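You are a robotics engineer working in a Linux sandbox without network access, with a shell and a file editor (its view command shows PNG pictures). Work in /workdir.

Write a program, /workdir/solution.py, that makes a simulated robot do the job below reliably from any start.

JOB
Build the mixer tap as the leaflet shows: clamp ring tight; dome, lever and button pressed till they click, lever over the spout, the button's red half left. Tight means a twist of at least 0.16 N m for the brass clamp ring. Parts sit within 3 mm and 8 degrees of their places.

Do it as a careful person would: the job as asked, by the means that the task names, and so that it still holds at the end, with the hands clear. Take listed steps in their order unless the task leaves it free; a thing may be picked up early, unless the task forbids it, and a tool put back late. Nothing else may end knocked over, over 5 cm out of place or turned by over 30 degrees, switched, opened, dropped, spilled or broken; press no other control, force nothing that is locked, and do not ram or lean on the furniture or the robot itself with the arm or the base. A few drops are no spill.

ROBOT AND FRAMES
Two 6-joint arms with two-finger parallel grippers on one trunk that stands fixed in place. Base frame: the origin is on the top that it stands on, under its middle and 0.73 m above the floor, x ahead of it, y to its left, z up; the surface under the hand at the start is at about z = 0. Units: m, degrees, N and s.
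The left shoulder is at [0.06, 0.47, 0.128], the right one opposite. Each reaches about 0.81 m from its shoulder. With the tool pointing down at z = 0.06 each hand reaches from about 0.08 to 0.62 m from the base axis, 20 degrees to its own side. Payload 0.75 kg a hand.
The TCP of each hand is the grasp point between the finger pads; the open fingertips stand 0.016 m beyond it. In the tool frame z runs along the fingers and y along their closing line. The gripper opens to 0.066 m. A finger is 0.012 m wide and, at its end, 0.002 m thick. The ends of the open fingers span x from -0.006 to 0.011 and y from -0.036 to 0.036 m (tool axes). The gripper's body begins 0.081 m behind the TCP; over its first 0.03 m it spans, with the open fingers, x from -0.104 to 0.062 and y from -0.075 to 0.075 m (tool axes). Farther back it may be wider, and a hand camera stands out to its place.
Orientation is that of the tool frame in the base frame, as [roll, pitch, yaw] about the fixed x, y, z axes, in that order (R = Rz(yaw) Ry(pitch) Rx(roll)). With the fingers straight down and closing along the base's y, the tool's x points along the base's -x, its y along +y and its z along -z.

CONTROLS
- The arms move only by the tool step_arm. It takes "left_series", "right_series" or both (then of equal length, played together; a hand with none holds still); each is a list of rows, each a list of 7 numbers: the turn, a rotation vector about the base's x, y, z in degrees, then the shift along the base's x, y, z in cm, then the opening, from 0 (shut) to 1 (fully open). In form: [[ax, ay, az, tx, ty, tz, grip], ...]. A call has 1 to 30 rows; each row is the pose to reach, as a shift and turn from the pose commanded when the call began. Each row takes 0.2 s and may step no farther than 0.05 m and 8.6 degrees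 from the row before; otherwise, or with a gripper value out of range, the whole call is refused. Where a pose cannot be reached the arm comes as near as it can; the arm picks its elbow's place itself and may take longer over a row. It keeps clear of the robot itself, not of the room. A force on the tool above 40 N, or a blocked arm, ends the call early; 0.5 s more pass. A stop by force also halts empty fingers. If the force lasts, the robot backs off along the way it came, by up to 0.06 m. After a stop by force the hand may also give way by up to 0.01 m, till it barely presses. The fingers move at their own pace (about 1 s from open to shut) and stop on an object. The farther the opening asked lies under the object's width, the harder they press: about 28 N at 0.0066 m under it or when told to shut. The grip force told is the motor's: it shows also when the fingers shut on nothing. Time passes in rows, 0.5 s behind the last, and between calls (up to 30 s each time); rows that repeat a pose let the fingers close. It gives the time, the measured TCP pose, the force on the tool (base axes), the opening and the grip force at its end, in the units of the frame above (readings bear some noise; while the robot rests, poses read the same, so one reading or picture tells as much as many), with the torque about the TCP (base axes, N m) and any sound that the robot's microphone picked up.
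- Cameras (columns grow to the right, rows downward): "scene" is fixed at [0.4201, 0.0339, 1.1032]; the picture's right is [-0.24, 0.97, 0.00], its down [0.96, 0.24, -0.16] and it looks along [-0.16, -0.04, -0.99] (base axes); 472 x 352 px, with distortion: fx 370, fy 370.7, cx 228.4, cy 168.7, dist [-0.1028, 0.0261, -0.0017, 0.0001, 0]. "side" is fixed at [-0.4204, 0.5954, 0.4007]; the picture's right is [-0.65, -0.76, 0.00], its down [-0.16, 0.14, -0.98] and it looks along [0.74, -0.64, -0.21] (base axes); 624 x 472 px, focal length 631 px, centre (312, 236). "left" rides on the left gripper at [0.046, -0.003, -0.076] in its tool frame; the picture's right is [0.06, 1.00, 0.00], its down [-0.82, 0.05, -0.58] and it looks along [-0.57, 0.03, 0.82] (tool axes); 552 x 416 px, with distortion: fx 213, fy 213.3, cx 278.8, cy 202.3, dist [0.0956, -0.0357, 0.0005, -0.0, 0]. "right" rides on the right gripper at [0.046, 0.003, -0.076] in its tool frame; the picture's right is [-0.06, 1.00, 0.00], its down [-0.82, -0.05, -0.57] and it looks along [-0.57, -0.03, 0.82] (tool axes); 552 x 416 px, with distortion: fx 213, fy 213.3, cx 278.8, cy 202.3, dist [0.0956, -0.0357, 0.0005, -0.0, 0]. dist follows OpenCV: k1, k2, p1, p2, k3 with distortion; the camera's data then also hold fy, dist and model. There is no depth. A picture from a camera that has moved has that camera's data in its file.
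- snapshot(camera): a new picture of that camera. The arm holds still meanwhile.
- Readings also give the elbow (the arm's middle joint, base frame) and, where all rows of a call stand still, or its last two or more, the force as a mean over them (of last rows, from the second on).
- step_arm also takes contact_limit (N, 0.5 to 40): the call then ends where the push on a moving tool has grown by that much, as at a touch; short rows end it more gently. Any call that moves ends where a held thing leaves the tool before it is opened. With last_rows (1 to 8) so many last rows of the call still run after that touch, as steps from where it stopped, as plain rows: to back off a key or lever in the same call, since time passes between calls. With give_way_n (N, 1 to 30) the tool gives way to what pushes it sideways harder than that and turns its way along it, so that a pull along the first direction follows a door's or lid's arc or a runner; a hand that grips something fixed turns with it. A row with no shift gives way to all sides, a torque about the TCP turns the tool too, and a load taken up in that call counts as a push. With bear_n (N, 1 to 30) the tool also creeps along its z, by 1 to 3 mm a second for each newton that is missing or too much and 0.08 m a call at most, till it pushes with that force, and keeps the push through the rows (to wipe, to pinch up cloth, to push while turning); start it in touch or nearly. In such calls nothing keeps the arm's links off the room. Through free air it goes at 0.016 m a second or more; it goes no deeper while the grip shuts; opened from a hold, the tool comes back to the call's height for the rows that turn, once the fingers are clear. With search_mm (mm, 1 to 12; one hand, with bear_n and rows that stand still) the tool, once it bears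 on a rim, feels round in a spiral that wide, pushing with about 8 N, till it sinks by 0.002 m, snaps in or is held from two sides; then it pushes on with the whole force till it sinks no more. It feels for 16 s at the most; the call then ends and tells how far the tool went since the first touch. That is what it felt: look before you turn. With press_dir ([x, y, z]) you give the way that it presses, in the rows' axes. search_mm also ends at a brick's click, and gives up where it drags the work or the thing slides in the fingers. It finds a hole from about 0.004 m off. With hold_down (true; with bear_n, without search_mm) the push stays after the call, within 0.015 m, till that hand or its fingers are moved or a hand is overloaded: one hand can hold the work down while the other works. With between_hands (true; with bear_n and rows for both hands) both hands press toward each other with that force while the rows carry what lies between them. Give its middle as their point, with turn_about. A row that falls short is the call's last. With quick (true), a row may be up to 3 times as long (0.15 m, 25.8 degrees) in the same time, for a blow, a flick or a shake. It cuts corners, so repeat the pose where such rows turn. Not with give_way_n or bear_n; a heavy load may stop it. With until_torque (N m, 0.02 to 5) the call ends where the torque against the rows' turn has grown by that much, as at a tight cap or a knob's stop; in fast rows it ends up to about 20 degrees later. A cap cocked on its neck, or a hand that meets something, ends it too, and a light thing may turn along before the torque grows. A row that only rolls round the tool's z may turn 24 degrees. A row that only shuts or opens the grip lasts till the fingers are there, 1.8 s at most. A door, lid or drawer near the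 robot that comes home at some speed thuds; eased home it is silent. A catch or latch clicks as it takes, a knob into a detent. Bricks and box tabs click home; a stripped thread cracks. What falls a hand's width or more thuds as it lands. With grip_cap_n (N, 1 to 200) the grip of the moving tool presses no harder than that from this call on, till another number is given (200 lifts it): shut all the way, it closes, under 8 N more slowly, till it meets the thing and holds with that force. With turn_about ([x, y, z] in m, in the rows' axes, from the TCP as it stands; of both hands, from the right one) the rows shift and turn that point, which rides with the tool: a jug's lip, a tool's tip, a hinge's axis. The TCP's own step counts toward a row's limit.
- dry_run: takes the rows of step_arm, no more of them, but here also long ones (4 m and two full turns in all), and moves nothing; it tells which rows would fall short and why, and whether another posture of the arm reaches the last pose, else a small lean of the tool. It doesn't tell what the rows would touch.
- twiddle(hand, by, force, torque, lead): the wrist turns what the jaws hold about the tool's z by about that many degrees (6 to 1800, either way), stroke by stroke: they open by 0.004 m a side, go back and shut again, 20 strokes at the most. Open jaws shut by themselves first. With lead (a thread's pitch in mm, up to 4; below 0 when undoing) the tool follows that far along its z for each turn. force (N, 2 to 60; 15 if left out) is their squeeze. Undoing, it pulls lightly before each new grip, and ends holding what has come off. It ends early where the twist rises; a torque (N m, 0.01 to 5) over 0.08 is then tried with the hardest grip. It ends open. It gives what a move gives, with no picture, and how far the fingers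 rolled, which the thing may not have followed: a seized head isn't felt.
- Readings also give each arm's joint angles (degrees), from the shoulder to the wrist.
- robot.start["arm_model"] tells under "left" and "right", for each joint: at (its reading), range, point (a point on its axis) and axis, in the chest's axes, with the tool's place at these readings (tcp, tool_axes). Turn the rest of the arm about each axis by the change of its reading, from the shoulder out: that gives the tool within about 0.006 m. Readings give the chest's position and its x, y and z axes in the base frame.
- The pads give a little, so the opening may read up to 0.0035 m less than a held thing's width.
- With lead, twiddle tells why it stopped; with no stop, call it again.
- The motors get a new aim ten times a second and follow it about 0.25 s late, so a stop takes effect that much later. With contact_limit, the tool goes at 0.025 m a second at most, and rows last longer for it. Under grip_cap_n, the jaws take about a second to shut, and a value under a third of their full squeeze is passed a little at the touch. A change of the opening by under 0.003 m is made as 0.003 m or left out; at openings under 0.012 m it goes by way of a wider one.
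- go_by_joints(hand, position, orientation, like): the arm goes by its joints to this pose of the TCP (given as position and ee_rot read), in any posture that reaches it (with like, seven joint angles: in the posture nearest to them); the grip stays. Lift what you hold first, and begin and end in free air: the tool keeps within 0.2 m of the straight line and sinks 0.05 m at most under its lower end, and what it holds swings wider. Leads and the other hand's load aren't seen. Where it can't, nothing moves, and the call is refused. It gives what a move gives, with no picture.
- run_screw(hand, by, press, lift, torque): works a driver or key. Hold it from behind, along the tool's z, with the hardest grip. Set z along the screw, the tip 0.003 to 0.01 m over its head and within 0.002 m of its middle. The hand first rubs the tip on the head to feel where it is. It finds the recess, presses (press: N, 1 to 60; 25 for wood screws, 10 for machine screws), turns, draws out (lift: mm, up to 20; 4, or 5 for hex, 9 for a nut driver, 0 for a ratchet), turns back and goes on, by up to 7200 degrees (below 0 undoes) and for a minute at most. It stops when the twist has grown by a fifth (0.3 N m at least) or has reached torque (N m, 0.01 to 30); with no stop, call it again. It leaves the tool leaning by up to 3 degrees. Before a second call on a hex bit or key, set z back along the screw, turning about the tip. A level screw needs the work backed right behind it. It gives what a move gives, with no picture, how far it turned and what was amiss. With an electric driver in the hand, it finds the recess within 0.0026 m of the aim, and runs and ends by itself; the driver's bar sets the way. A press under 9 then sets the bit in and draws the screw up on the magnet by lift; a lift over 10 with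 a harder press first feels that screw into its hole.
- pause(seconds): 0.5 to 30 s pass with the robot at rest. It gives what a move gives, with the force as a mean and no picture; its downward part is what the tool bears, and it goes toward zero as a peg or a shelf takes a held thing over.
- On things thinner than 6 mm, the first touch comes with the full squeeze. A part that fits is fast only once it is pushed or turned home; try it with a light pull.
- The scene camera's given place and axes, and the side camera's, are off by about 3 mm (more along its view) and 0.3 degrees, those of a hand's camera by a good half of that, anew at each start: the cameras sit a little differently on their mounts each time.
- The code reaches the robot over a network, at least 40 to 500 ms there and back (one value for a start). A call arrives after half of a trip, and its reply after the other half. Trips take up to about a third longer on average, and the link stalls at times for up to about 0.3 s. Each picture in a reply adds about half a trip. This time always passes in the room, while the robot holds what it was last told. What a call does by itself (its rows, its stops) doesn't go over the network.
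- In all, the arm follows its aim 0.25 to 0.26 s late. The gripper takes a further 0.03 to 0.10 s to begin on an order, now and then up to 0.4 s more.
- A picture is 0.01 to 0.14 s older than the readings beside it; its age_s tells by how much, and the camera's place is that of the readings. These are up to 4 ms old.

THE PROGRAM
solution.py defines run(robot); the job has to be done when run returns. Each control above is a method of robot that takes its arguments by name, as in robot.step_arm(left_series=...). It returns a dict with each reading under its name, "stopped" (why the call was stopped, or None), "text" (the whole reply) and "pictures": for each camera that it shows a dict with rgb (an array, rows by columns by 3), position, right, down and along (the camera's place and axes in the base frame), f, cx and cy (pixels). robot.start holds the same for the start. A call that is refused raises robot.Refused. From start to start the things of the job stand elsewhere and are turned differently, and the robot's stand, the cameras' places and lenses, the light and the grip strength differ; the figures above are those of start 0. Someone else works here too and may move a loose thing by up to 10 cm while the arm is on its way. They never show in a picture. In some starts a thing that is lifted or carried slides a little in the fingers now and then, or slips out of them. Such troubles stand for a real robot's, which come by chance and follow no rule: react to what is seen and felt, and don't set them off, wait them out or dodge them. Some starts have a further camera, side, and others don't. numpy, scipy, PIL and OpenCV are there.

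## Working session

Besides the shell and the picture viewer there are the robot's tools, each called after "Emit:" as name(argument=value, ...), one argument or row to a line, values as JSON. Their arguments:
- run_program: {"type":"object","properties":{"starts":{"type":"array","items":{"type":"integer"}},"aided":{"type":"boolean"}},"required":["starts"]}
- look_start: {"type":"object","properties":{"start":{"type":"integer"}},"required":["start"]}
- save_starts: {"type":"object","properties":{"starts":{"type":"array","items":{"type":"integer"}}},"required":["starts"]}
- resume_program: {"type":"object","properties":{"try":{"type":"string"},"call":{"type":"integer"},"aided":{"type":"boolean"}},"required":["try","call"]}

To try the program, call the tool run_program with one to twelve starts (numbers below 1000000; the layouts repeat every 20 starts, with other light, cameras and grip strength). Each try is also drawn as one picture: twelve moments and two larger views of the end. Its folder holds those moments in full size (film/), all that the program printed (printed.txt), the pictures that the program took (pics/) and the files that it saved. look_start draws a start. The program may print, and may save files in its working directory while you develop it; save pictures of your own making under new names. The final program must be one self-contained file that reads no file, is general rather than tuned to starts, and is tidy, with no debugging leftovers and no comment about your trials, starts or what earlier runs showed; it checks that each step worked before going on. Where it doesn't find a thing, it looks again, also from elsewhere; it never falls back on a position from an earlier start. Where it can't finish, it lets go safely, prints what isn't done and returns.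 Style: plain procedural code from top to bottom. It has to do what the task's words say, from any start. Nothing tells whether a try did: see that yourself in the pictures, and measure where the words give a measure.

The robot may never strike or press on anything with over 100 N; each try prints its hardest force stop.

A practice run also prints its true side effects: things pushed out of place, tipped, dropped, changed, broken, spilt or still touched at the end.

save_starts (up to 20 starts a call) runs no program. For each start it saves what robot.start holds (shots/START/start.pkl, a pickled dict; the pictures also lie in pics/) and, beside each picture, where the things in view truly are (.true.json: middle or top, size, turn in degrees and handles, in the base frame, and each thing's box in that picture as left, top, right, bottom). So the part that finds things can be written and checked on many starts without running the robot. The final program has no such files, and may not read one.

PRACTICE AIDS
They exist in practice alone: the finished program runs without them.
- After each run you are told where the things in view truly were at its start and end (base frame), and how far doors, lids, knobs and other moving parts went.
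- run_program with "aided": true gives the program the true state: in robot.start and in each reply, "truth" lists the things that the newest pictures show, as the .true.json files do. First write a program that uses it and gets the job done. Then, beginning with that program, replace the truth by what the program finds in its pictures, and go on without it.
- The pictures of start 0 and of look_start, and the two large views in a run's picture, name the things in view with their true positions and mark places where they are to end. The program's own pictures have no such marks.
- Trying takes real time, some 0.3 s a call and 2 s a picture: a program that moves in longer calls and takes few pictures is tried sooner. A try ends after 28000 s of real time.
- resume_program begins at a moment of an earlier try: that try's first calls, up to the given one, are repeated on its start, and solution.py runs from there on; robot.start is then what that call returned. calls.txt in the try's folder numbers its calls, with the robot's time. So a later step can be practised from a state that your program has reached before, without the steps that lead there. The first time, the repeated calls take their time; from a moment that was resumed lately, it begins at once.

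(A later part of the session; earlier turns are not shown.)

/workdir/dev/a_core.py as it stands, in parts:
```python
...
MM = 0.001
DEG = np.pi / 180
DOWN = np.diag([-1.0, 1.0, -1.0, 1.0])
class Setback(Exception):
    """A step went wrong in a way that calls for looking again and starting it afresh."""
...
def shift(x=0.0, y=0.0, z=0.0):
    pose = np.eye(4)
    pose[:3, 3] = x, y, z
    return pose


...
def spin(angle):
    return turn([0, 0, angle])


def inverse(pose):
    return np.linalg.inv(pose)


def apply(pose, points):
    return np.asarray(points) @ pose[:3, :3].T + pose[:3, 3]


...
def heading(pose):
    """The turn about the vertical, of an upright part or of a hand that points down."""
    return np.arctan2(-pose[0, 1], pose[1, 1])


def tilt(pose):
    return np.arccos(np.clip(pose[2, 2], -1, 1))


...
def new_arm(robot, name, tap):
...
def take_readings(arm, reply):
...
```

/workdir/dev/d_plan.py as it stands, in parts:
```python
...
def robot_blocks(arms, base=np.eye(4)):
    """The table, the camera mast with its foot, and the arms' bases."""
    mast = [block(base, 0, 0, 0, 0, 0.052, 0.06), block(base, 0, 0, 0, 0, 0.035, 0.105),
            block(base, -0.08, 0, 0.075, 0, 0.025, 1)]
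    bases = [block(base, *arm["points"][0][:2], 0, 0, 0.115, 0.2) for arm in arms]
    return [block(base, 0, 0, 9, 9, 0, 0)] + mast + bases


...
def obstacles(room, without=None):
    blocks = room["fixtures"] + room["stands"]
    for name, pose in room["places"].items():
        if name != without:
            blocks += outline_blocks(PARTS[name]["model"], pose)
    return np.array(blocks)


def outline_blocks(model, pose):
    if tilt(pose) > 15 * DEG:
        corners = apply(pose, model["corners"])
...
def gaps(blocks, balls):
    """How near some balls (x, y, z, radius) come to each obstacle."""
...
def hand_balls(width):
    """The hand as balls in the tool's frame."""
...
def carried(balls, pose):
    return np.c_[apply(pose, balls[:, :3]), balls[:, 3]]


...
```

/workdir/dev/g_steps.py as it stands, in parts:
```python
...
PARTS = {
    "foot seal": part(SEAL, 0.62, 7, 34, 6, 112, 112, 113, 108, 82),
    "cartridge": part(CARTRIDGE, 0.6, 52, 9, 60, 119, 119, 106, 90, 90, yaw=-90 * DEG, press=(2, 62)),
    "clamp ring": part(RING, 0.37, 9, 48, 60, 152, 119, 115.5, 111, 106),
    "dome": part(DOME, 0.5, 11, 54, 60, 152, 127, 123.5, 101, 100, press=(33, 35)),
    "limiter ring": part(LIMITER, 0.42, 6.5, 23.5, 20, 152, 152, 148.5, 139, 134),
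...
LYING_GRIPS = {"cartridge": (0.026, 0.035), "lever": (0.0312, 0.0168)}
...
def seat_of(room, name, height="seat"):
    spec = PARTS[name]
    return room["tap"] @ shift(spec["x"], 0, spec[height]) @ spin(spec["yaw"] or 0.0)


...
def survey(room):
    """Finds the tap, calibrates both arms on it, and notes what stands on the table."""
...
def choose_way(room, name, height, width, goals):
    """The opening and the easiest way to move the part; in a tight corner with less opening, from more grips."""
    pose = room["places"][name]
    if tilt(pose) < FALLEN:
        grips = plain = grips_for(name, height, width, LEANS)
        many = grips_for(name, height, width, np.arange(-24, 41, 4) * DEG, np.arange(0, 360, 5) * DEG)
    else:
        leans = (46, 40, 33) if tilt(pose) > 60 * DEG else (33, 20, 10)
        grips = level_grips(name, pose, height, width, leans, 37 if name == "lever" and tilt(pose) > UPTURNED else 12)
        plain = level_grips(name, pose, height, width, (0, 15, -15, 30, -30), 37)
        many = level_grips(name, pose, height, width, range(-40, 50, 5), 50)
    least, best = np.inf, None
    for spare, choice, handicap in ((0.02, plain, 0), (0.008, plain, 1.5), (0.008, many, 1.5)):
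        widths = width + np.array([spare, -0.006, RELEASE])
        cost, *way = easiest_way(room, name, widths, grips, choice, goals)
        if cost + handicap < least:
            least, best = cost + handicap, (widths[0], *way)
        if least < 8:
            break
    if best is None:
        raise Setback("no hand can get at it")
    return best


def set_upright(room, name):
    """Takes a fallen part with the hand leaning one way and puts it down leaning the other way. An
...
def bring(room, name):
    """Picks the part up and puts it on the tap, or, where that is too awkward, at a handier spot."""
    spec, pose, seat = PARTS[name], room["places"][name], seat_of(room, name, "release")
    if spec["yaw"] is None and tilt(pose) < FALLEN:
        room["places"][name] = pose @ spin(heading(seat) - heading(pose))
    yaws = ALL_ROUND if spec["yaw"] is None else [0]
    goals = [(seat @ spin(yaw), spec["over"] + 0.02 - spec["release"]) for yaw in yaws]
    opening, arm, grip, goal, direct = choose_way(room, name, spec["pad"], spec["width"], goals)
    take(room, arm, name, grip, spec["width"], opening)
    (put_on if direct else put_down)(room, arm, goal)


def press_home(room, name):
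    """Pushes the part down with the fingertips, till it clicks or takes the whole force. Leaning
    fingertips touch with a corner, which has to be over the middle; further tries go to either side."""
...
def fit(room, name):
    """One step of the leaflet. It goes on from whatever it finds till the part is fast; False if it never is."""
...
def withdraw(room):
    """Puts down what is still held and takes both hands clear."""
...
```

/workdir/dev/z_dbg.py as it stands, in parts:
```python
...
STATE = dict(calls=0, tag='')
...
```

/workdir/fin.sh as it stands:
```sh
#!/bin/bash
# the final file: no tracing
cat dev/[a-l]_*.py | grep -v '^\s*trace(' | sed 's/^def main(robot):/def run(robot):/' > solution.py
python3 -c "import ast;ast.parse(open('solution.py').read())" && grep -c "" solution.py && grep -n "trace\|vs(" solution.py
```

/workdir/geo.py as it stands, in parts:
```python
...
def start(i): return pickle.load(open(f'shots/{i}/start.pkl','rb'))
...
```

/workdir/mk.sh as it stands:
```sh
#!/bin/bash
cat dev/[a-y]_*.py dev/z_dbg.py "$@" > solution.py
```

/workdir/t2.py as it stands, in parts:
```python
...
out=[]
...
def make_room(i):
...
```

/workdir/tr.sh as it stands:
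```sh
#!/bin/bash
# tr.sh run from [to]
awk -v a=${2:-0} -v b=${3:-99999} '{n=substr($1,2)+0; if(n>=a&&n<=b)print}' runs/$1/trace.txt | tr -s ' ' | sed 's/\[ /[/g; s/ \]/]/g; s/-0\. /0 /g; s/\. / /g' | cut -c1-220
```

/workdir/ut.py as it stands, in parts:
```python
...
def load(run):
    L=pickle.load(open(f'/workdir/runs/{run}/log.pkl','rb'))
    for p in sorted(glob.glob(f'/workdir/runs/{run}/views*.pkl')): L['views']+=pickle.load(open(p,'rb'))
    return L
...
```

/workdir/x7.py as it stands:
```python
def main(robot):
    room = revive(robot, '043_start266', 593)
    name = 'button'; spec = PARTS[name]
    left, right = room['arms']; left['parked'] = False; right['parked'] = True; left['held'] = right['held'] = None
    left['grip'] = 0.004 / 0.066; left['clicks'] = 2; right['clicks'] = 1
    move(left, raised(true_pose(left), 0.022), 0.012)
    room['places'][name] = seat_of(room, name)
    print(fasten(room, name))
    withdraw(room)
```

Emit:
resume_program(
  try="053_start336",
  call=555,
  aided=true,
)

```text
start 336: the program ran to its end; ended at 894 s after 39 calls; force stops 0; side effects: none; picture: runs/056_start336/film.png
truly, at the start (base frame, m): rubber foot seal middle [0.307, 0.216, 0.004], turned -44.0 degrees; tap cartridge middle [0.193, 0.236, 0.031], turned -116.0 degrees; red limiter ring middle [0.202, 0.361, 0.005], turned 41.0 degrees; pop-up waste rod middle [0.415, -0.2, 0.049], turned -90.0 degrees; brass clamp ring middle [0.378, 0.146, 0.01], turned -117.0 degrees; chrome dome middle [0.226, -0.21, 0.018], turned 90.0 degrees; tap lever middle [0.421, -0.341, 0.015], turned 81.0 degrees; hot and cold button middle [0.162, -0.07, 0.007], turned -133.0 degrees; mixer tap leaflet middle [0.588, 0.119, 0.133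], turned -79.0 degrees
truly, at the end (base frame, m): rubber foot seal middle [0.335, 0.0, 0.086], turned 165.0 degrees; tap cartridge middle [0.336, 0.0, 0.121], turned -90.0 degrees; red limiter ring middle [0.335, 0.0, 0.138], turned 177.0 degrees; pop-up waste rod middle [0.415, -0.2, 0.049], turned -90.0 degrees; brass clamp ring middle [0.335, 0.0, 0.116], turned 109.0 degrees; chrome dome middle [0.335, 0.0, 0.118], turned -75.0 degrees; tap lever middle [0.303, 0.0, 0.15], turned -90.0 degrees; hot and cold button middle [0.334, 0.0, 0.166], turned -86.0 degrees; mixer tap leaflet middle [0.588, 0.119, 0.133], turned -79.0 degrees
True
```

```bash
cd /workdir && for r in 054_start333 055_start335 056_start336; do ./tr.sh $r | grep turns | cut -c1-24 | tr '\n' ' '; echo; done; ls runs/043_start266/log.pkl && ./mk.sh x7.py
```

```text
[14] turns [-10 0.1] ERR [36] turns [1 1.6] ERR [ 
[13] turns [-6 -0.3] ERR [31] turns [-3 -1.1] ERR 
[14] turns [7 -1.2] ERR  [36] turns [4 -0.9] ERR  
runs/043_start266/log.pkl
```

Emit:
resume_program(
  try="043_start266",
  call=593,
  aided=true,
)

```text
start 266: the program ran to its end; ended at 1104 s after 42 calls; force stops 0; side effects: none; picture: runs/057_start266/film.png
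truly, at the start (base frame, m): rubber foot seal middle [0.238, 0.424, 0.004], turned 43.0 degrees; tap cartridge middle [0.252, 0.278, 0.031], turned 7.0 degrees; red limiter ring middle [0.23, 0.216, 0.005], turned 20.0 degrees; pop-up waste rod middle [0.265, -0.15, 0.049], turned -90.0 degrees; brass clamp ring middle [0.316, 0.007, 0.01], turned -116.0 degrees; chrome dome middle [-0.082, -0.077, 0.018], turned 41.0 degrees; tap lever middle [0.204, -0.343, 0.015], turned 42.0 degrees; hot and cold button middle [0.072, -0.226, 0.007], turned -122.0 degrees; mixer tap leaflet middle [0.481, 0.087, 0.133], turned -90.0 degrees
truly, at the end (base frame, m): rubber foot seal middle [0.185, 0.05, 0.086], turned -16.0 degrees; tap cartridge middle [0.186, 0.05, 0.121], turned -86.0 degrees; red limiter ring middle [0.184, 0.051, 0.138], turned 3.0 degrees; pop-up waste rod middle [0.265, -0.15, 0.049], turned -90.0 degrees; brass clamp ring middle [0.185, 0.05, 0.116], turned -140.0 degrees; chrome dome middle [0.185, 0.05, 0.118], turned 36.0 degrees; tap lever middle [0.153, 0.05, 0.15], turned -90.0 degrees; hot and cold button middle [0.184, 0.05, 0.166], turned -88.0 degrees; mixer tap leaflet middle [0.481, 0.087, 0.133], turned -90.0 degrees
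True
```

```bash
cd /workdir && ./fin.sh; awk 'length>120' solution.py; python3 lint.py | tail -1; cp solution.py old/final_058.py; diff old/final_049.py solution.py
```

```text
1991
keys never read set()
221c221
<     stop = reply["stopped"] or ("out of reach" if "out of reach" in reply["text"] else None)
---
>     stop = reply["stopped"] or ("out of reach" if np.any(steps) and "out of reach" in reply["text"] else None)
1785a1786,1802
> def centre_lever(room):
>     """Swings the lever right over the spout, by shutting the fingers lightly on its arm there."""
>     seat, opening = seat_of(room, "lever"), 0.05
>     grips = [hand_down([0, -0.062, 0.022], yaw * DEG) @ turn([0, -lean, 0]) @ shift(*-PAD)
>              for lean in LEANS for yaw in (90, -90)]
>     _, arm, grip, _ = easiest(room, "lever", opening, grips, None, [(seat, 0.03)])
>     if arm is None:
>         return
>     arm["grip"] = opening / 0.066
>     travel(room, arm, raised(seat @ grip, 0.03))
>     move(arm, raised(seat @ grip, 0.004), 0.01)
>     settle(arm, inverse(look_at_tap(arm)[1]) @ seat @ grip, near=0.5 * MM)
>     set_grip(arm, 0, grip_cap_n=10)
>     set_grip(arm, opening)
>     move(arm, raised(true_pose(arm), 0.03), 0.012)
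> 
> 
1787,1788c1804,1806
<     """True if the button and the lever sit straight. Else it turns the button to both ends of the lever's
<     play, where it slips round in the lever, and back to the middle, which brings the lever along."""
---
>     """Centres the lever; True if it and the button then sit straight. Else it turns the button, and past
>     the middle by what has been lacking so far, since the lever may come along to the end of its play."""
>     centre_lever(room)
1802c1820
<     if np.ptp([0, *turns]) < min(5 + room["times"]["button", "turned"] / 3, 7) * DEG:
---
>     if np.abs(turns).max() < min(4.5 + room["times"]["button", "turned"] / 4, 6.5) * DEG:
1804a1823
>     room["overturn"] = np.clip(room["overturn"] - turns[0], -LEVER_PLAY, LEVER_PLAY)
1810,1811c1829
<     for yaw in (LEVER_PLAY, 0, -LEVER_PLAY, 0):
<         move(arm, axis @ spin(yaw) @ grip, 0.005, TOUCH)   # bearing down a little keeps it in its catch
---
>     move(arm, axis @ spin(room["overturn"]) @ grip, 0.005, TOUCH)   # bearing down a little keeps it in its catch
1958c1976
<             "done": [], "looks": [], "found": [], "times": Counter(), "scene offset": np.eye(4)}
---
>             "done": [], "looks": [], "found": [], "times": Counter(), "scene offset": np.eye(4), "overturn": 0.0}
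```

Emit:
run_program(
  starts=[360,361,362,363,364,365,366,367,368,369,370,371],
)

```text
start 360: the program ran to its end; ended at 858 s after 571 calls; force stops 2, the hardest at 45 N; side effects: none; picture: runs/058_start360/film.png
truly, at the start (base frame, m): rubber foot seal middle [0.458, -0.017, 0.004], turned 137.0 degrees; tap cartridge middle [0.458, 0.24, 0.031], turned -145.0 degrees; red limiter ring middle [0.373, 0.169, 0.005], turned -56.0 degrees; pop-up waste rod middle [0.415, -0.2, 0.049], turned -90.0 degrees; brass clamp ring middle [0.214, 0.379, 0.01], turned -87.0 degrees; chrome dome middle [0.246, -0.185, 0.018], turned -20.0 degrees; tap lever middle [0.348, -0.364, 0.015], turned -176.0 degrees; hot and cold button middle [0.415, -0.29, 0.007], turned 70.0 degrees; mixer tap leaflet middle [0.612, 0.019, 0.133], turned -87.0 degrees
truly, at the end (base frame, m): rubber foot seal middle [0.335, 0.0, 0.086], turned 137.0 degrees; tap cartridge middle [0.336, 0.0, 0.121], turned -93.0 degrees; red limiter ring middle [0.334, 0.0, 0.138], turned 83.0 degrees; pop-up waste rod middle [0.385, 0.0, 0.063], turned -81.0 degrees; brass clamp ring middle [0.335, 0.0, 0.116], turned 78.0 degrees; chrome dome middle [0.335, 0.0, 0.118], turned -168.0 degrees; tap lever middle [0.303, 0.0, 0.15], turned -89.0 degrees; hot and cold button middle [0.334, 0.0, 0.166], turned -92.0 degrees
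button: stopped in row 3 (right hand): the force on the tool passed its limit at 45 N (the readings are from after the stop); the commanded pose is now the measured one
button: stopped in row 3 (right hand): the force on the tool passed its limit at 43 N (the readings are from after the stop); the commanded pose is now the measured one
The tap is built.

start 361: the program ran to its end; ended at 1894 s after 567 calls; force stops 0; side effects: none; picture: runs/058_start361/film.png
truly, at the start (base frame, m): rubber foot seal middle [0.534, 0.051, 0.004], turned 113.0 degrees; tap cartridge middle [0.348, 0.382, 0.031], turned 97.0 degrees; red limiter ring middle [0.075, 0.178, 0.005], turned 116.0 degrees; pop-up waste rod middle [0.465, -0.15, 0.049], turned -90.0 degrees; brass clamp ring middle [0.298, 0.276, 0.01], turned -21.0 degrees; chrome dome middle [0.318, -0.115, 0.018], turned 9.0 degrees; tap lever middle [0.466, -0.287, 0.015], turned 71.0 degrees; hot and cold button middle [0.473, -0.094, 0.007], turned -167.0 degrees; mixer tap leaflet middle [0.68, 0.062, 0.133], turned -92.0 degrees
truly, at the end (base frame, m): rubber foot seal middle [0.385, 0.05, 0.086], turned 135.0 degrees; tap cartridge middle [0.386, 0.05, 0.121], turned -91.0 degrees; red limiter ring middle [0.384, 0.05, 0.139], turned -63.0 degrees; pop-up waste rod middle [0.465, -0.15, 0.049], turned -90.0 degrees; brass clamp ring middle [0.385, 0.05, 0.116], turned -79.0 degrees; chrome dome middle [0.385, 0.05, 0.118], turned -70.0 degrees; tap lever middle [0.63, -0.204, 0.015], turned 38.0 degrees; hot and cold button middle [0.473, -0.094, 0.007], turned -167.0 degrees
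dome: the fingers did not get round it
lever: stopped in row 9 (right hand): the held thing left the tool; the commanded pose is now the measured one
lever: no hand can get at it
lever: no hand can get at it
lever: no hand can get at it
lever: no hand can get at it
lever: it is nowhere to be seen
lever: no hand can get at it
lever: no hand can get at it
lever: no hand can get at it
lever: no hand can get at it
lever: it is nowhere to be seen
Not done: lever, button, waste rod

start 362: the program ran to its end; ended at 1071 s after 776 calls; force stops 0; side effects: none; picture: runs/058_start362/film.png
truly, at the start (base frame, m): rubber foot seal middle [0.091, 0.124, 0.004], turned 138.0 degrees; tap cartridge middle [0.286, 0.096, 0.031], turned -111.0 degrees; red limiter ring middle [0.223, 0.219, 0.005], turned 48.0 degrees; pop-up waste rod middle [0.265, -0.2, 0.049], turned -90.0 degrees; brass clamp ring middle [0.273, 0.329, 0.01], turned -174.0 degrees; chrome dome middle [0.084, -0.167, 0.018], turned 89.0 degrees; tap lever middle [0.228, -0.351, 0.015], turned -117.0 degrees; hot and cold button middle [0.252, -0.274, 0.007], turned 72.0 degrees; mixer tap leaflet middle [0.463, 0.075, 0.133], turned -99.0 degrees
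truly, at the end (base frame, m): rubber foot seal middle [0.186, 0.0, 0.086], turned 153.0 degrees; tap cartridge middle [0.187, 0.0, 0.121], turned -91.0 degrees; red limiter ring middle [0.185, 0.0, 0.138], turned 18.0 degrees; pop-up waste rod middle [0.235, 0.0, 0.063], turned -16.0 degrees; brass clamp ring middle [0.185, 0.0, 0.116], turned 66.0 degrees; chrome dome middle [0.185, 0.0, 0.118], turned -15.0 degrees; tap lever middle [0.154, 0.0, 0.15], turned -90.0 degrees; hot and cold button middle [0.185, 0.0, 0.166], turned -93.0 degrees; mixer tap leaflet middle [0.463, 0.075, 0.133], turned -99.0 degrees
The tap is built.

start 363: the program ran to its end; ended at 799 s after 567 calls; force stops 0; side effects: none; picture: runs/058_start363/film.png
truly, at the start (base frame, m): rubber foot seal middle [0.048, 0.216, 0.004], turned -167.0 degrees; tap cartridge middle [0.269, 0.312, 0.031], turned 130.0 degrees; red limiter ring middle [0.154, 0.335, 0.005], turned -111.0 degrees; pop-up waste rod middle [0.265, -0.15, 0.049], turned -90.0 degrees; brass clamp ring middle [0.249, 0.219, 0.01], turned -85.0 degrees; chrome dome middle [0.036, -0.102, 0.018], turned 96.0 degrees; tap lever middle [0.266, -0.228, 0.015], turned 109.0 degrees; hot and cold button middle [0.309, -0.075, 0.007], turned 85.0 degrees; mixer tap leaflet middle [0.451, 0.125, 0.133], turned -88.0 degrees
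truly, at the end (base frame, m): rubber foot seal middle [0.186, 0.051, 0.086], turned -152.0 degrees; tap cartridge middle [0.187, 0.05, 0.121], turned -91.0 degrees; red limiter ring middle [0.185, 0.05, 0.138], turned -55.0 degrees; pop-up waste rod middle [0.235, 0.05, 0.063], turned 172.0 degrees; brass clamp ring middle [0.185, 0.05, 0.116], turned -39.0 degrees; chrome dome middle [0.185, 0.05, 0.118], turned 13.0 degrees; tap lever middle [0.154, 0.05, 0.15], turned -90.0 degrees; hot and cold button middle [0.185, 0.05, 0.166], turned -93.0 degrees; mixer tap leaflet middle [0.451, 0.125, 0.133], turned -88.0 degrees
cartridge: it has moved
cartridge: stopped in row 17 (left hand): the held thing left the tool; the commanded pose is now the measured one
The tap is built.

start 364: the program ran to its end; ended at 826 s after 567 calls; force stops 0; side effects: none; picture: runs/058_start364/film.png
truly, at the start (base frame, m): rubber foot seal middle [0.321, 0.203, 0.004], turned 9.0 degrees; tap cartridge middle [0.292, 0.371, 0.031], turned -89.0 degrees; red limiter ring middle [0.425, 0.051, 0.005], turned 95.0 degrees; pop-up waste rod middle [0.365, -0.15, 0.049], turned -90.0 degrees; brass clamp ring middle [0.134, 0.268, 0.01], turned -27.0 degrees; chrome dome middle [0.215, -0.198, 0.018], turned -148.0 degrees; tap lever middle [0.289, -0.376, 0.015], turned -89.0 degrees; hot and cold button middle [0.424, -0.189, 0.007], turned -166.0 degrees; mixer tap leaflet middle [0.562, 0.055, 0.133], turned -87.0 degrees
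truly, at the end (base frame, m): rubber foot seal middle [0.285, 0.05, 0.086], turned 7.0 degrees; tap cartridge middle [0.286, 0.05, 0.121], turned -90.0 degrees; red limiter ring middle [0.285, 0.05, 0.138], turned 5.0 degrees; pop-up waste rod middle [0.335, 0.05, 0.063], turned 38.0 degrees; brass clamp ring middle [0.285, 0.05, 0.116], turned 50.0 degrees; chrome dome middle [0.285, 0.05, 0.118], turned 103.0 degrees; tap lever middle [0.253, 0.05, 0.15], turned -90.0 degrees; hot and cold button middle [0.284, 0.05, 0.166], turned -89.0 degrees
The tap is built.

start 365: the program ran to its end; ended at 823 s after 584 calls; force stops 0; side effects: none; picture: runs/058_start365/film.png
truly, at the start (base frame, m): rubber foot seal middle [0.445, 0.378, 0.004], turned 38.0 degrees; tap cartridge middle [0.414, 0.165, 0.031], turned -46.0 degrees; red limiter ring middle [0.206, 0.268, 0.005], turned 67.0 degrees; pop-up waste rod middle [0.415, -0.2, 0.049], turned -90.0 degrees; brass clamp ring middle [0.131, 0.124, 0.01], turned 131.0 degrees; chrome dome middle [0.178, -0.218, 0.018], turned -99.0 degrees; tap lever middle [0.454, -0.401, 0.015], turned -35.0 degrees; hot and cold button middle [0.288, -0.145, 0.007], turned -40.0 degrees; mixer tap leaflet middle [0.593, 0.094, 0.133], turned -85.0 degrees
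truly, at the end (base frame, m): tap cartridge middle [0.336, 0.0, 0.121], turned -95.0 degrees; red limiter ring middle [0.334, 0.0, 0.138], turned -159.0 degrees; pop-up waste rod middle [0.385, 0.0, 0.063], turned 64.0 degrees; brass clamp ring middle [0.335, 0.0, 0.116], turned -51.0 degrees; chrome dome middle [0.335, 0.0, 0.118], turned 97.0 degrees; tap lever middle [0.304, 0.001, 0.15], turned -90.0 degrees; hot and cold button middle [0.335, 0.0, 0.166], turned -92.0 degrees
The tap is built.

start 366: the program ran to its end; ended at 884 s after 530 calls; force stops 1, the hardest at 40 N; side effects: none; picture: runs/058_start366/film.png
truly, at the start (base frame, m): rubber foot seal middle [0.238, 0.424, 0.004], turned 43.0 degrees; tap cartridge middle [0.253, 0.278, 0.031], turned 7.0 degrees; red limiter ring middle [0.23, 0.216, 0.005], turned 20.0 degrees; pop-up waste rod middle [0.265, -0.15, 0.049], turned -90.0 degrees; brass clamp ring middle [0.316, 0.006, 0.01], turned -116.0 degrees; chrome dome middle [-0.082, -0.077, 0.018], turned 41.0 degrees; tap lever middle [0.204, -0.343, 0.015], turned 42.0 degrees; hot and cold button middle [0.072, -0.226, 0.007], turned -122.0 degrees; mixer tap leaflet middle [0.481, 0.087, 0.133], turned -90.0 degrees
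truly, at the end (base frame, m): rubber foot seal middle [0.185, 0.05, 0.086], turned -15.0 degrees; tap cartridge middle [0.186, 0.05, 0.121], turned -90.0 degrees; red limiter ring middle [0.185, 0.049, 0.138], turned -8.0 degrees; pop-up waste rod middle [0.235, 0.05, 0.063], turned 174.0 degrees; brass clamp ring middle [0.185, 0.05, 0.116], turned -132.0 degrees; chrome dome middle [0.185, 0.05, 0.118], turned 70.0 degrees; tap lever middle [0.154, 0.05, 0.15], turned -90.0 degrees; hot and cold button middle [0.185, 0.05, 0.166], turned -86.0 degrees; mixer tap leaflet middle [0.481, 0.087, 0.133], turned -90.0 degrees
lever: stopped in row 2 (left hand): the force on the tool passed its limit at 40 N (the readings are from after the stop); the commanded pose is now the measured one
The tap is built.

start 367: the program ran to its end; ended at 942 s after 672 calls; force stops 0; side effects: none; picture: runs/058_start367/film.png
truly, at the start (base frame, m): rubber foot seal middle [0.443, 0.031, 0.004], turned 41.0 degrees; tap cartridge middle [0.252, 0.215, 0.031], turned 28.0 degrees; red limiter ring middle [0.332, 0.338, 0.005], turned 52.0 degrees; pop-up waste rod middle [0.415, -0.2, 0.049], turned -90.0 degrees; brass clamp ring middle [0.45, 0.175, 0.01], turned -26.0 degrees; chrome dome middle [0.218, -0.15, 0.018], turned 63.0 degrees; tap lever middle [0.209, -0.415, 0.015], turned -151.0 degrees; hot and cold button middle [0.479, -0.132, 0.007], turned -134.0 degrees; mixer tap leaflet middle [0.647, -0.081, 0.133], turned -91.0 degrees
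truly, at the end (base frame, m): rubber foot seal middle [0.335, 0.0, 0.086], turned 14.0 degrees; tap cartridge middle [0.336, 0.0, 0.121], turned -91.0 degrees; red limiter ring middle [0.335, 0.001, 0.138], turned -149.0 degrees; pop-up waste rod middle [0.385, 0.001, 0.063], turned -81.0 degrees; brass clamp ring middle [0.335, 0.0, 0.116], turned 1.0 degrees; chrome dome middle [0.335, 0.0, 0.118], turned -124.0 degrees; tap lever middle [0.304, 0.0, 0.15], turned -90.0 degrees; hot and cold button middle [0.335, 0.0, 0.166], turned -89.0 degrees
foot seal: it has moved
cartridge: stopped in row 4 (left hand): the held thing left the tool; the commanded pose is now the measured one
clamp ring: stopped in row 4 (left hand): the held thing left the tool; the commanded pose is now the measured one
dome: stopped in row 1 (right hand): the held thing left the tool; the commanded pose is now the measured one
limiter ring: stopped in row 3 (left hand): the held thing left the tool; the commanded pose is now the measured one
limiter ring: stopped in row 6 (left hand): the held thing left the tool; the commanded pose is now the measured one
The tap is built.

start 368: the program ran to its end; ended at 832 s after 591 calls; force stops 0; side effects: none; picture: runs/058_start368/film.png
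truly, at the start (base frame, m): rubber foot seal middle [0.295, 0.281, 0.004], turned 111.0 degrees; tap cartridge middle [0.453, 0.263, 0.031], turned -80.0 degrees; red limiter ring middle [0.045, 0.224, 0.005], turned -145.0 degrees; pop-up waste rod middle [0.415, -0.1, 0.049], turned -90.0 degrees; brass clamp ring middle [0.383, 0.277, 0.01], turned 3.0 degrees; chrome dome middle [0.128, -0.033, 0.018], turned 70.0 degrees; tap lever middle [0.265, -0.251, 0.015], turned -33.0 degrees; hot and cold button middle [0.307, -0.112, 0.007], turned 126.0 degrees
truly, at the end (base frame, m): rubber foot seal middle [0.335, 0.1, 0.086], turned 96.0 degrees; tap cartridge middle [0.336, 0.1, 0.121], turned -89.0 degrees; red limiter ring middle [0.334, 0.099, 0.138], turned -55.0 degrees; pop-up waste rod middle [0.385, 0.099, 0.063], turned 171.0 degrees; brass clamp ring middle [0.335, 0.1, 0.116], turned 3.0 degrees; chrome dome middle [0.335, 0.1, 0.118], turned 84.0 degrees; tap lever middle [0.303, 0.099, 0.15], turned -89.0 degrees; hot and cold button middle [0.334, 0.1, 0.166], turned -87.0 degrees
foot seal: it has moved
button: stopped in row 4 (right hand): the held thing left the tool; the commanded pose is now the measured one
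The tap is built.

start 369: the program ran to its end; ended at 866 s after 612 calls; force stops 1, the hardest at 40 N; side effects: none; picture: runs/058_start369/film.png
truly, at the start (base frame, m): rubber foot seal middle [0.38, 0.049, 0.004], turned 6.0 degrees; tap cartridge middle [0.296, 0.155, 0.031], turned -58.0 degrees; red limiter ring middle [0.092, 0.015, 0.005], turned -124.0 degrees; pop-up waste rod middle [0.315, -0.2, 0.049], turned -90.0 degrees; brass clamp ring middle [0.217, 0.18, 0.01], turned -146.0 degrees; chrome dome middle [0.071, -0.24, 0.018], turned -163.0 degrees; tap lever middle [0.415, -0.225, 0.015], turned 54.0 degrees; hot and cold button middle [0.361, -0.041, 0.007], turned 104.0 degrees; mixer tap leaflet middle [0.539, 0.075, 0.133], turned -86.0 degrees
truly, at the end (base frame, m): rubber foot seal middle [0.235, 0.0, 0.086], turned -41.0 degrees; tap cartridge middle [0.236, 0.001, 0.121], turned -92.0 degrees; red limiter ring middle [0.235, 0.001, 0.138], turned 177.0 degrees; pop-up waste rod middle [0.285, 0.0, 0.063], turned -135.0 degrees; brass clamp ring middle [0.235, 0.0, 0.116], turned 132.0 degrees; chrome dome middle [0.235, 0.0, 0.118], turned 62.0 degrees; tap lever middle [0.204, 0.001, 0.15], turned -90.0 degrees; hot and cold button middle [0.235, 0.001, 0.166], turned -92.0 degrees; mixer tap leaflet middle [0.539, 0.075, 0.133], turned -86.0 degrees
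clamp ring: stopped in row 4 (left hand): the held thing left the tool; the commanded pose is now the measured one
clamp ring: stopped in row 2 (left hand): the force on the tool passed its limit at 40 N (the readings are from after the stop); the commanded pose is now the measured one
limiter ring: no hand can get at it
limiter ring: no hand can get at it
limiter ring: no hand can get at it
The tap is built.

start 370: the program ran to its end; ended at 941 s after 515 calls; force stops 0; side effects: none; picture: runs/058_start370/film.png
truly, at the start (base frame, m): rubber foot seal middle [0.148, 0.315, 0.004], turned -132.0 degrees; tap cartridge middle [0.126, 0.175, 0.031], turned -129.0 degrees; red limiter ring middle [0.32, 0.217, 0.005], turned -135.0 degrees; pop-up waste rod middle [0.265, -0.25, 0.049], turned -90.0 degrees; brass clamp ring middle [0.311, 0.094, 0.01], turned 142.0 degrees; chrome dome middle [-0.119, -0.193, 0.018], turned 33.0 degrees; tap lever middle [0.22, -0.413, 0.015], turned -22.0 degrees; hot and cold button middle [0.052, -0.213, 0.007], turned -96.0 degrees; mixer tap leaflet middle [0.481, -0.02, 0.133], turned -94.0 degrees
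truly, at the end (base frame, m): rubber foot seal middle [0.186, -0.05, 0.086], turned -28.0 degrees; tap cartridge middle [0.186, -0.05, 0.121], turned -92.0 degrees; red limiter ring middle [0.184, -0.051, 0.138], turned 45.0 degrees; pop-up waste rod middle [0.235, -0.05, 0.063], turned -134.0 degrees; brass clamp ring middle [0.185, -0.05, 0.116], turned 4.0 degrees; chrome dome middle [0.185, -0.05, 0.118], turned 18.0 degrees; tap lever middle [0.153, -0.05, 0.15], turned -91.0 degrees; hot and cold button middle [0.184, -0.05, 0.166], turned -92.0 degrees
The tap is built.

start 371: the program ran to its end; ended at 717 s after 485 calls; force stops 0; side effects: none; picture: runs/058_start371/film.png
truly, at the start (base frame, m): rubber foot seal middle [0.301, 0.142, 0.004], turned -101.0 degrees; tap cartridge middle [0.223, 0.31, 0.031], turned -111.0 degrees; red limiter ring middle [0.171, 0.204, 0.005], turned 175.0 degrees; pop-up waste rod middle [0.265, -0.15, 0.049], turned -90.0 degrees; brass clamp ring middle [0.146, 0.348, 0.01], turned -113.0 degrees; chrome dome middle [-0.069, -0.101, 0.018], turned -88.0 degrees; tap lever middle [0.185, -0.248, 0.015], turned 127.0 degrees; hot and cold button middle [0.239, -0.06, 0.007], turned -156.0 degrees; mixer tap leaflet middle [0.434, 0.054, 0.133], turned -90.0 degrees
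truly, at the end (base frame, m): rubber foot seal middle [0.185, 0.05, 0.086], turned 5.0 degrees; tap cartridge middle [0.186, 0.05, 0.121], turned -89.0 degrees; red limiter ring middle [0.185, 0.05, 0.138], turned 148.0 degrees; pop-up waste rod middle [0.235, 0.05, 0.063], turned 173.0 degrees; brass clamp ring middle [0.185, 0.05, 0.116], turned -124.0 degrees; chrome dome middle [0.185, 0.05, 0.118], turned -28.0 degrees; tap lever middle [0.153, 0.05, 0.15], turned -89.0 degrees; hot and cold button middle [0.184, 0.05, 0.166], turned -88.0 degrees; mixer tap leaflet middle [0.434, 0.054, 0.133], turned -90.0 degrees
The tap is built.
```

View /workdir/runs/058_start361/film.png

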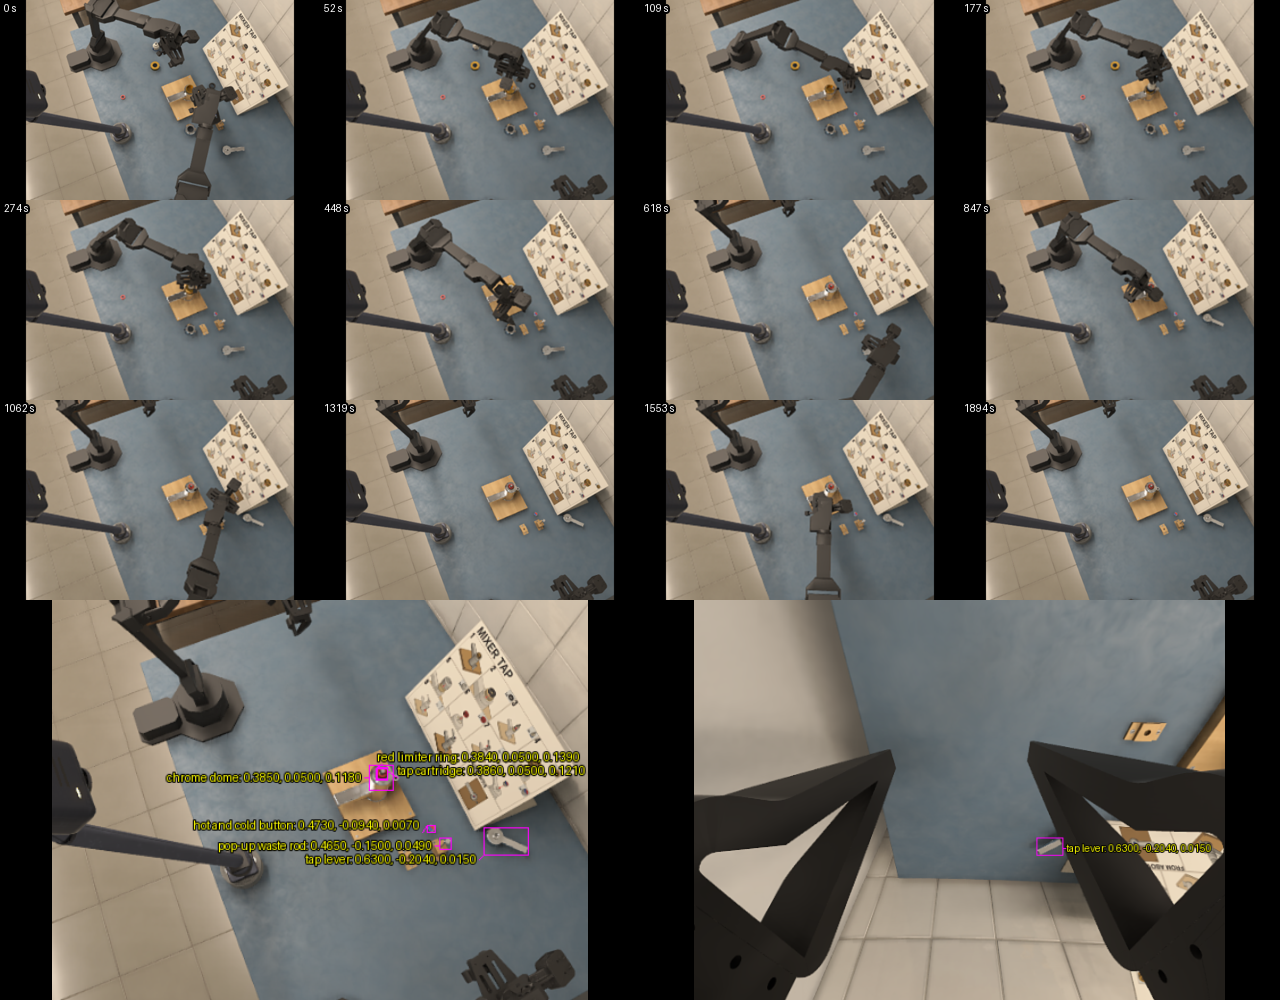

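```bash
cd /workdir && sed -n '/^def find_leaflet/,/^def [a-z_]*(.*):$/p' solution.py; sed -n '/^def inspect/,/^def find_lug/p' solution.py; cat t2.py | head -50
```

```text
def find_leaflet(view):
    """The leaflet, which leans back from its foot, as obstacles; none if the view does not show it."""
    foot, contrast = find_patch(view, colours_in(view)[GREY] - colours_in(view)["table"], 0.0,
                                ((0, -0.21), (0.02, 0.21)), ((-0.02, -0.26), (0.02, 0.26)))
    return [block(foot, 0.1 + back, 0, 0.1, 0.215, 0, 1.43 * back + 0.02)
            for back in np.arange(0, 0.19, 0.015)] if contrast > 0.9 else []


def ground_at(room, points):
def inspect(room, name, point):
    """The part's pose if a close look finds it near the point; where it may have fallen, a second look
    from another side decides how it rests."""
    view = look_at(room, point)[0]
    note_neighbours(room, cleared(room, view), name, point)
    view, likelier = cleared(room, view, room["places"]), 0.05 if room["times"][name, "taken"] else 0.2
    if name == "clamp ring":   # upturned, it still looks much like an upright one
        likelier -= 0.2
    matches = [(score + likelier, pose) for score, pose in best_matches(room, view, name, *UPRIGHT, point)
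               if name != "waste rod" or in_stand(room, view, pose)]
    matches += [match for rest in fallen_rests(room, name) for match in best_matches(room, view, name, rest, point)]
    found = weigh_up(room, view, name, matches)
    if any(tilt(pose) > FALLEN and merit > found[0][0] - 0.4 for merit, pose in found):
        view = cleared(room, look_at(room, middle_of(name, found[0][1]), 0.08)[0], room["places"])
        matches = [(merit, *shifted_to_match(view, name, pose, 0.016)) for merit, pose in found]
        found = weigh_up(room, view, name, [(merit + score, pose) for merit, score, pose in matches])
    return found[0][1] if found else None


def in_stand(room, view, pose):
    wood = share_of(view, "wood", ground_grid(at_height(pose, STAND_TOP), 0.01, 0.002))
    return wood > 0.4 and not ground_at(room, pose[:3, 3])


def leads(room, name, last):
    """Points where the part may be: where it was last, then what the scene camera and the hands see."""
    if last is not None:
        yield last
    if name == "waste rod":
        yield from (np.array([*stand[:2], 0.06]) for stand in list(room["stands"]))
    spots = [apply(room["tap"], [x, y, 0]) for x in (-0.29, -0.09, 0.11) for y in (-0.36, -0.14, 0.14, 0.36)]
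    spots.sort(key=lambda spot: np.linalg.norm(spot - (0 if last is None else last)))
    for spot in [None] + spots:
        try:
            view = look_from_above(room) if spot is None else look_at(room, spot, 0.21)[0]
        except Setback:
            continue
        if name == "waste rod":
            yield from (np.array([*stand[:2], 0.06]) for stand in find_stands(cleared(room, view)))
        for rests, others in (([] if name == "waste rod" else UPRIGHT, []), (fallen_rests(room, name), room["places"])):
            for score, pose in sightings(room, cleared(room, view, others), name, rests)[:4]:
                if score > PARTS[name]["sure"] * (0.5 if spot is None else 0.85):
                    yield middle_of(name, pose)


def locate(room, name):
    """Finds the part on the table, passing over what has been taken for it again and again in vain."""
    last, tried = room["places"].pop(name, None), []
    room["times"][name, "seen"] += last is not None
    for point in leads(room, name, None if last is None else middle_of(name, last)):
        if sum(np.linalg.norm(point[:2] - other) < 0.02 for other in tried) > 1:
            continue
        tried.append(point[:2])
        try:
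            pose = inspect(room, name, point)
        except Setback:
            continue
        if pose is not None and sum(apart(pose, earlier) < 0.012 for earlier in room["found"][-4:]) < 4:
            room["found"].append(pose)
            room["places"][name] = pose
            if name == "waste rod" and tilt(pose) < FALLEN:
                stand = shift(*pose[:2, 3]) @ spin(heading(room["tap"]))
                room["stands"] = [one for one in room["stands"] if np.linalg.norm(one[:2] - pose[:2, 3]) > 0.03] \
                    + [block(stand, 0, 0, 0.014, 0.014, 0, STAND_TOP), block(stand, 0, 0, 0.014, 0.024, 0, 0.004)]
            return pose
    room["times"][name, "lost"] += 1
    room["found"] = []
    raise Setback("it is nowhere to be seen")


def find_lug(room, pose):
"""plans for all layouts from truth"""
from ut import *
import copy,time
class R0: start=pickle.load(open('shots/0/start.pkl','rb'))
tap0=np.eye(4);arms0=[new_arm(R0,n,tap0) for n in ('left','right')]
room0={"robot": R0, "tap": tap0, "arms": arms0, "fixtures": robot_blocks(arms0), "stands": [], "places": {},"done": [], "looks": [], "found": [], "times": Counter(), "scene offset": np.eye(4)}
out=[]
def trace(*a):
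    if a[0]=='plan': out.append('%s %.1f/%d'%(a[1][0],a[2],round(a[4])))
def make_room(i):
    room=copy.deepcopy(room0);T=truth(i);r=T[N['waste rod']]['centre']
    room['handled']=[];room['tap']=tap=shift(r[0]-.08,r[1]+.2)
    for a in room['arms']: a['tap']=tap;a['fix'][:]=0;a['parked']=True
    S=pickle.load(open(f'shots/{i}/start.pkl','rb'));scene=as_view(S['pictures']['scene'])
    room['fixtures']=robot_blocks(room['arms'])+tap_blocks(tap)+find_leaflet(scene)
    st=shift(*r[:2]);room['stands']=[block(st,0,0,.014,.014,0,STAND_TOP),block(tap,0,-.19,.02,.02,0,.012)]
    room['places']={n:tpose(n,T[N[n]]) for n in PARTS if N[n] in T}
    return room
def take(*a): pass
def put_on(*a): out.append('|')
def put_down(room,arm,goal): out.append('>'+str(np.rint(goal[:2,3]*1000)));room['places'][n]=goal;bring(room,n)
import ut;ut.take=take;ut.put_on=put_on;ut.trace=trace;ut.put_down=put_down
if __name__=='__main__':
  for i in range(20):
    room=make_room(i);out.clear();t=time.time()
    for n in PARTS:
        try: bring(room,n)
        except Setback: out.append('FAIL')
        except KeyError: out.append('?')
        room['places'][n]=seat_of(room,n);room['done'].append(n)
    print(i,' '.join(out),'%.0fs'%(time.time()-t))
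```

```bash
cd /workdir && ./mk.sh && cat > t46.py <<'E'
from t2 import *
import t2, ut
room=make_room(1)
for n in list(PARTS)[:5]: room['places'][n]=seat_of(room,n)
room['places']['lever']=shift(.611,-.179)@spin(38*DEG)
ut.put_down=lambda room,arm,goal: out.append('>'+str(np.rint(goal[:2,3]*1000)))
def tk(room,arm,name,grip,width,opening):
    g=room['places'][name]@grip
    B=np.vstack([hand_balls(opening),hand_balls(width-.006)]); bl=obstacles(room,name); P=carried(B,g); tips=B[:,2]>0
    a,b=gaps(bl,P[~tips]),gaps(bl,P[tips])[1:]
    out.append('take %s lean %.0f yaw %.0f open %.0f body %.1f %s tips %.1f %s'%(arm['name'],tilt(g@DOWN)/DEG,heading(g)/DEG,opening/MM,a.min()/MM,np.rint(bl[a.argmin()]*1000),b.min()/MM,np.rint(bl[1:][b.argmin()]*1000)))
    arm['held']=dict(name=name,pose=inverse(grip)); arm['width']=width
ut.take=tk
for f in (bring,set_upright):
    out.clear()
    try: f(room,'lever')
    except Setback as e: out.append(str(e))
    print(f.__name__,*out)
base=make_room(9)
for n in list(PARTS)[:4]: base['places'][n]=seat_of(base,n)
for dx,dy,mx in [(0,0,0),(2,0,0),(-2,0,0),(0,-2,0),(0,0,3),(0,0,6),(0,0,9),(0,-2,6)]:
    room=copy.deepcopy(base); n='limiter ring'; room['places'][n]=shift(dx*MM,dy*MM)@room['places'][n]
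    room['fixtures'][:6]=robot_blocks(room['arms'],shift(mx*MM))
    out.clear()
    try: bring(room,n)
    except Setback as e: out.append(str(e))
    print(dx,dy,mx,*out[-3:])
E
python3 t46.py
```

```text
bring l 0.6/10 l 0.6/10 l 0.6/10 no hand can get at it
set_upright r 3.0/25 take right lean 25 yaw -112 open 37 body 12.3 [699.  59. -26. 100. 215.   0.  41.] tips 11.3 [684.  59. -26. 100. 215.   0.  20.] r 1.2/25 >[ 350. -300.]
0 0 0 l 4.7/4 take left lean 4 yaw -20 open 32 body 4.4 [  0.   0.  -0.   0.   0.  35. 105.] tips 15.3 [165.   0.  -0.  48.  15.   0.  82.] >[400.  60.]
2 0 0 l 4.1/4 take left lean 4 yaw -20 open 32 body 4.8 [165.   0.  -0.  48.  15.   0.  82.] tips 13.5 [165.   0.  -0.  48.  15.   0.  82.] >[400.  60.]
-2 0 0 l 6.0/0 take left lean 0 yaw -15 open 43 body 3.6 [  0.   0.  -0.   0.   0.  35. 105.] tips 17.7 [165.   0.  -0.  48.  15.   0.  82.] |
0 -2 0 l 7.9/4 take left lean 0 yaw -15 open 43 body 2.5 [165.   0.  -0.  48.  15.   0.  82.] tips 15.2 [165.   0.  -0.  48.  15.   0.  82.] |
0 0 3 l 5.9/0 take left lean 0 yaw -15 open 43 body 2.5 [165.   0.  -0.  48.  15.   0.  82.] tips 15.9 [165.   0.  -0.  48.  15.   0.  82.] |
0 0 6 l 7.6/0 take left lean 0 yaw -20 open 32 body 2.9 [ 6.  0. -0.  0.  0. 52. 60.] tips 15.0 [165.   0.  -0.  48.  15.   0.  82.] >[400.  60.]
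0 0 9 l 0.8/0 l 0.8/0 no hand can get at it
0 -2 6 l 0.8/0 l 0.8/0 no hand can get at it
```

```bash
cd /workdir && cat > t47.py <<'E'
from ut import *
import pickle
E=[]
for d in sorted(glob.glob('runs/04[67]_*')+glob.glob('runs/05[03]_*')):
    try: L=pickle.load(open(d+'/log.pkl','rb'))
    except Exception: continue
    room=L['rooms']['foot seal'][1]; tap=room['tap']
    true=np.array([np.round((tap[0,3]-.035)/.05)*.05+.035,np.round(tap[1,3]/.05)*.05])
    e=apply(inverse(tap),[*room['fixtures'][1][:2],0])[:2]+true
    E.append(e/MM)
    if d.endswith('309'): print(d,e/MM,heading(tap)/DEG,(tap[:2,3]-true)/MM)
E=np.array(E); print(len(E),E.mean(0),E.std(0),E.min(0),E.max(0))
E
python3 t47.py; ./tr.sh 050_start309 277 292 | cut -c1-130
```

```text
runs/050_start309 [5.5 3.3] 0.7840331651128157 [-6.  7.]
40 [-0.9 -0.5] [2.8 2.4] [-7.3 -5.6] [5.5 4.4]
[277] STEP limiter ring
[277] plan right 0.0351 lean 0.0 yaws None 135.0
[280] inspect limiter ring 0: 1.84 90: 0.93 90: 0.93 90: 0.93 ERR [-0.4 -0.7 0.] yaw 0 | true [-143 15 0.] tilt 0
[280] noplan
[280] plan right 0.519 lean 10.0 yaws None 0.784
[280] noplan
[280] noplan
[280] plan right 0.519 lean 10.0 yaws None 0.784
[280] noplan
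[280] noplan
[280] plan right 0.519 lean 10.0 yaws None 0.784
[280] noplan
[280] SETBACK limiter ring no hand can get at it
[281] plan right 0.233 lean 0.0 yaws None -120.0
[285] lead 0.784 [84 20 0.]
[285] plan right 4.03 lean 0.0 yaws None 45.0
[285] plan left 0.906 lean 18.0 yaws None -165.0
[288] inspect limiter ring 0: 1.91 90: 1.32 90: 1.32 90: 1.32 90: 1.32 ERR [1.6 1.5 -0.] yaw 0 | true [-143 15 0.] tilt 0
[288] noplan
[288] plan left 0.376 lean 0.0 yaws None 0.784
[288] noplan
[288] noplan
[288] plan left 0.376 lean 0.0 yaws None 0.784
[288] noplan
[288] noplan
[288] plan left 0.376 lean 0.0 yaws None 0.784
[288] plan left 7.78 lean 0.0 yaws -19.2 -50.0
[291] sight 0.952 0.821 ERR [1.7 2.9 0.] yaw 0 | true [-143 15 0.] tilt 0
```

```bash
cd /workdir && cat > /tmp/e.py <<'E'
import glob
def rep(a,b):
    n=0
    for p in glob.glob('dev/[a-g]_*.py'):
        s=open(p).read(); n+=s.count(a)
        if a in s: open(p,'w').write(s.replace(a,b))
    assert n==1,(n,a)
rep('''    if best is None:
        raise Setback("no hand can get at it")
''','''    if best is None:
        room["times"][name, "hemmed in"] += 1
        raise Setback("no hand can get at it")
''')
rep('''            blocks += outline_blocks(PARTS[name]["model"], pose)
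    return np.array(blocks)
''','''            blocks += outline_blocks(PARTS[name]["model"], pose)
    blocks = np.array(blocks)
    if room["times"][without, "hemmed in"] > 1:
        blocks[1:4, 5] -= 3 * MM   # the mast's place is known no better than that
    return blocks
''')
rep('''    opening, arm, grip, goal, direct = choose_way(room, name, spec["pad"], spec["width"], goals)
''','''    try:
        opening, arm, grip, goal, direct = choose_way(room, name, spec["pad"], spec["width"], goals)
    except Setback:
        if name not in LYING_GRIPS:
            raise
        return set_upright(room, name)   # its other grip may get it out of the corner
''')
E
python3 /tmp/e.py && cat > x9.py <<'E'
def main(robot):
    S = pickle.load(open('/workdir/shots/361/start.pkl', 'rb'))
    class R0: start = S
    tap = np.eye(4)
    arms = [new_arm(R0, name, tap) for name in ("left", "right")]
    for arm in arms:
        arm['robot'] = robot; take_readings(arm, robot.start)
    robot.start['pictures'] = S['pictures']
    room = {"robot": robot, "tap": tap, "arms": arms, "fixtures": robot_blocks(arms), "stands": [], "places": {},
            "done": [], "looks": [], "found": [], "times": Counter(), "scene offset": np.eye(4), "overturn": 0.0}
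    STATE.update(room=room)
    survey(room)
    arms[0]['clicks'] = 1
    for name in list(PARTS)[:5]:
        room['places'][name] = seat_of(room, name); room['done'].append(name)
    for name in list(PARTS)[5:]:
        if not fit(room, name):
            break
        room["done"].append(name)
    withdraw(room)
    print(room['done'])
E
./mk.sh x9.py
```

```text
(no output)
```

Emit:
save_starts(
  starts=[361],
)

```text
shots/361: start.pkl, pics/000_scene.true.json, pics/000_right.true.json, pics/000_left.true.json, pics/000_side.true.json
```

Emit:
resume_program(
  try="058_start361",
  call=567,
  aided=true,
)

```text
start 361: the program ran to its end; ended at 2409 s after 334 calls; force stops 0; side effects: none; picture: runs/060_start361/film.png
truly, at the start (base frame, m): rubber foot seal middle [0.534, 0.051, 0.004], turned 113.0 degrees; tap cartridge middle [0.348, 0.382, 0.031], turned 97.0 degrees; red limiter ring middle [0.075, 0.178, 0.005], turned 116.0 degrees; pop-up waste rod middle [0.465, -0.15, 0.049], turned -90.0 degrees; brass clamp ring middle [0.298, 0.276, 0.01], turned -21.0 degrees; chrome dome middle [0.318, -0.115, 0.018], turned 9.0 degrees; tap lever middle [0.466, -0.287, 0.015], turned 71.0 degrees; hot and cold button middle [0.473, -0.094, 0.007], turned -167.0 degrees; mixer tap leaflet middle [0.68, 0.062, 0.133], turned -92.0 degrees
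truly, at the end (base frame, m): rubber foot seal middle [0.385, 0.05, 0.086], turned 135.0 degrees; tap cartridge middle [0.386, 0.05, 0.121], turned -90.0 degrees; red limiter ring middle [0.384, 0.05, 0.138], turned -63.0 degrees; pop-up waste rod middle [0.435, 0.05, 0.063], turned 51.0 degrees; brass clamp ring middle [0.385, 0.05, 0.116], turned -79.0 degrees; chrome dome middle [0.385, 0.05, 0.118], turned -70.0 degrees; tap lever middle [0.354, 0.05, 0.15], turned -90.0 degrees; hot and cold button middle [0.385, 0.05, 0.166], turned -90.0 degrees
['foot seal', 'cartridge', 'clamp ring', 'dome', 'limiter ring', 'lever', 'button', 'waste rod']
```

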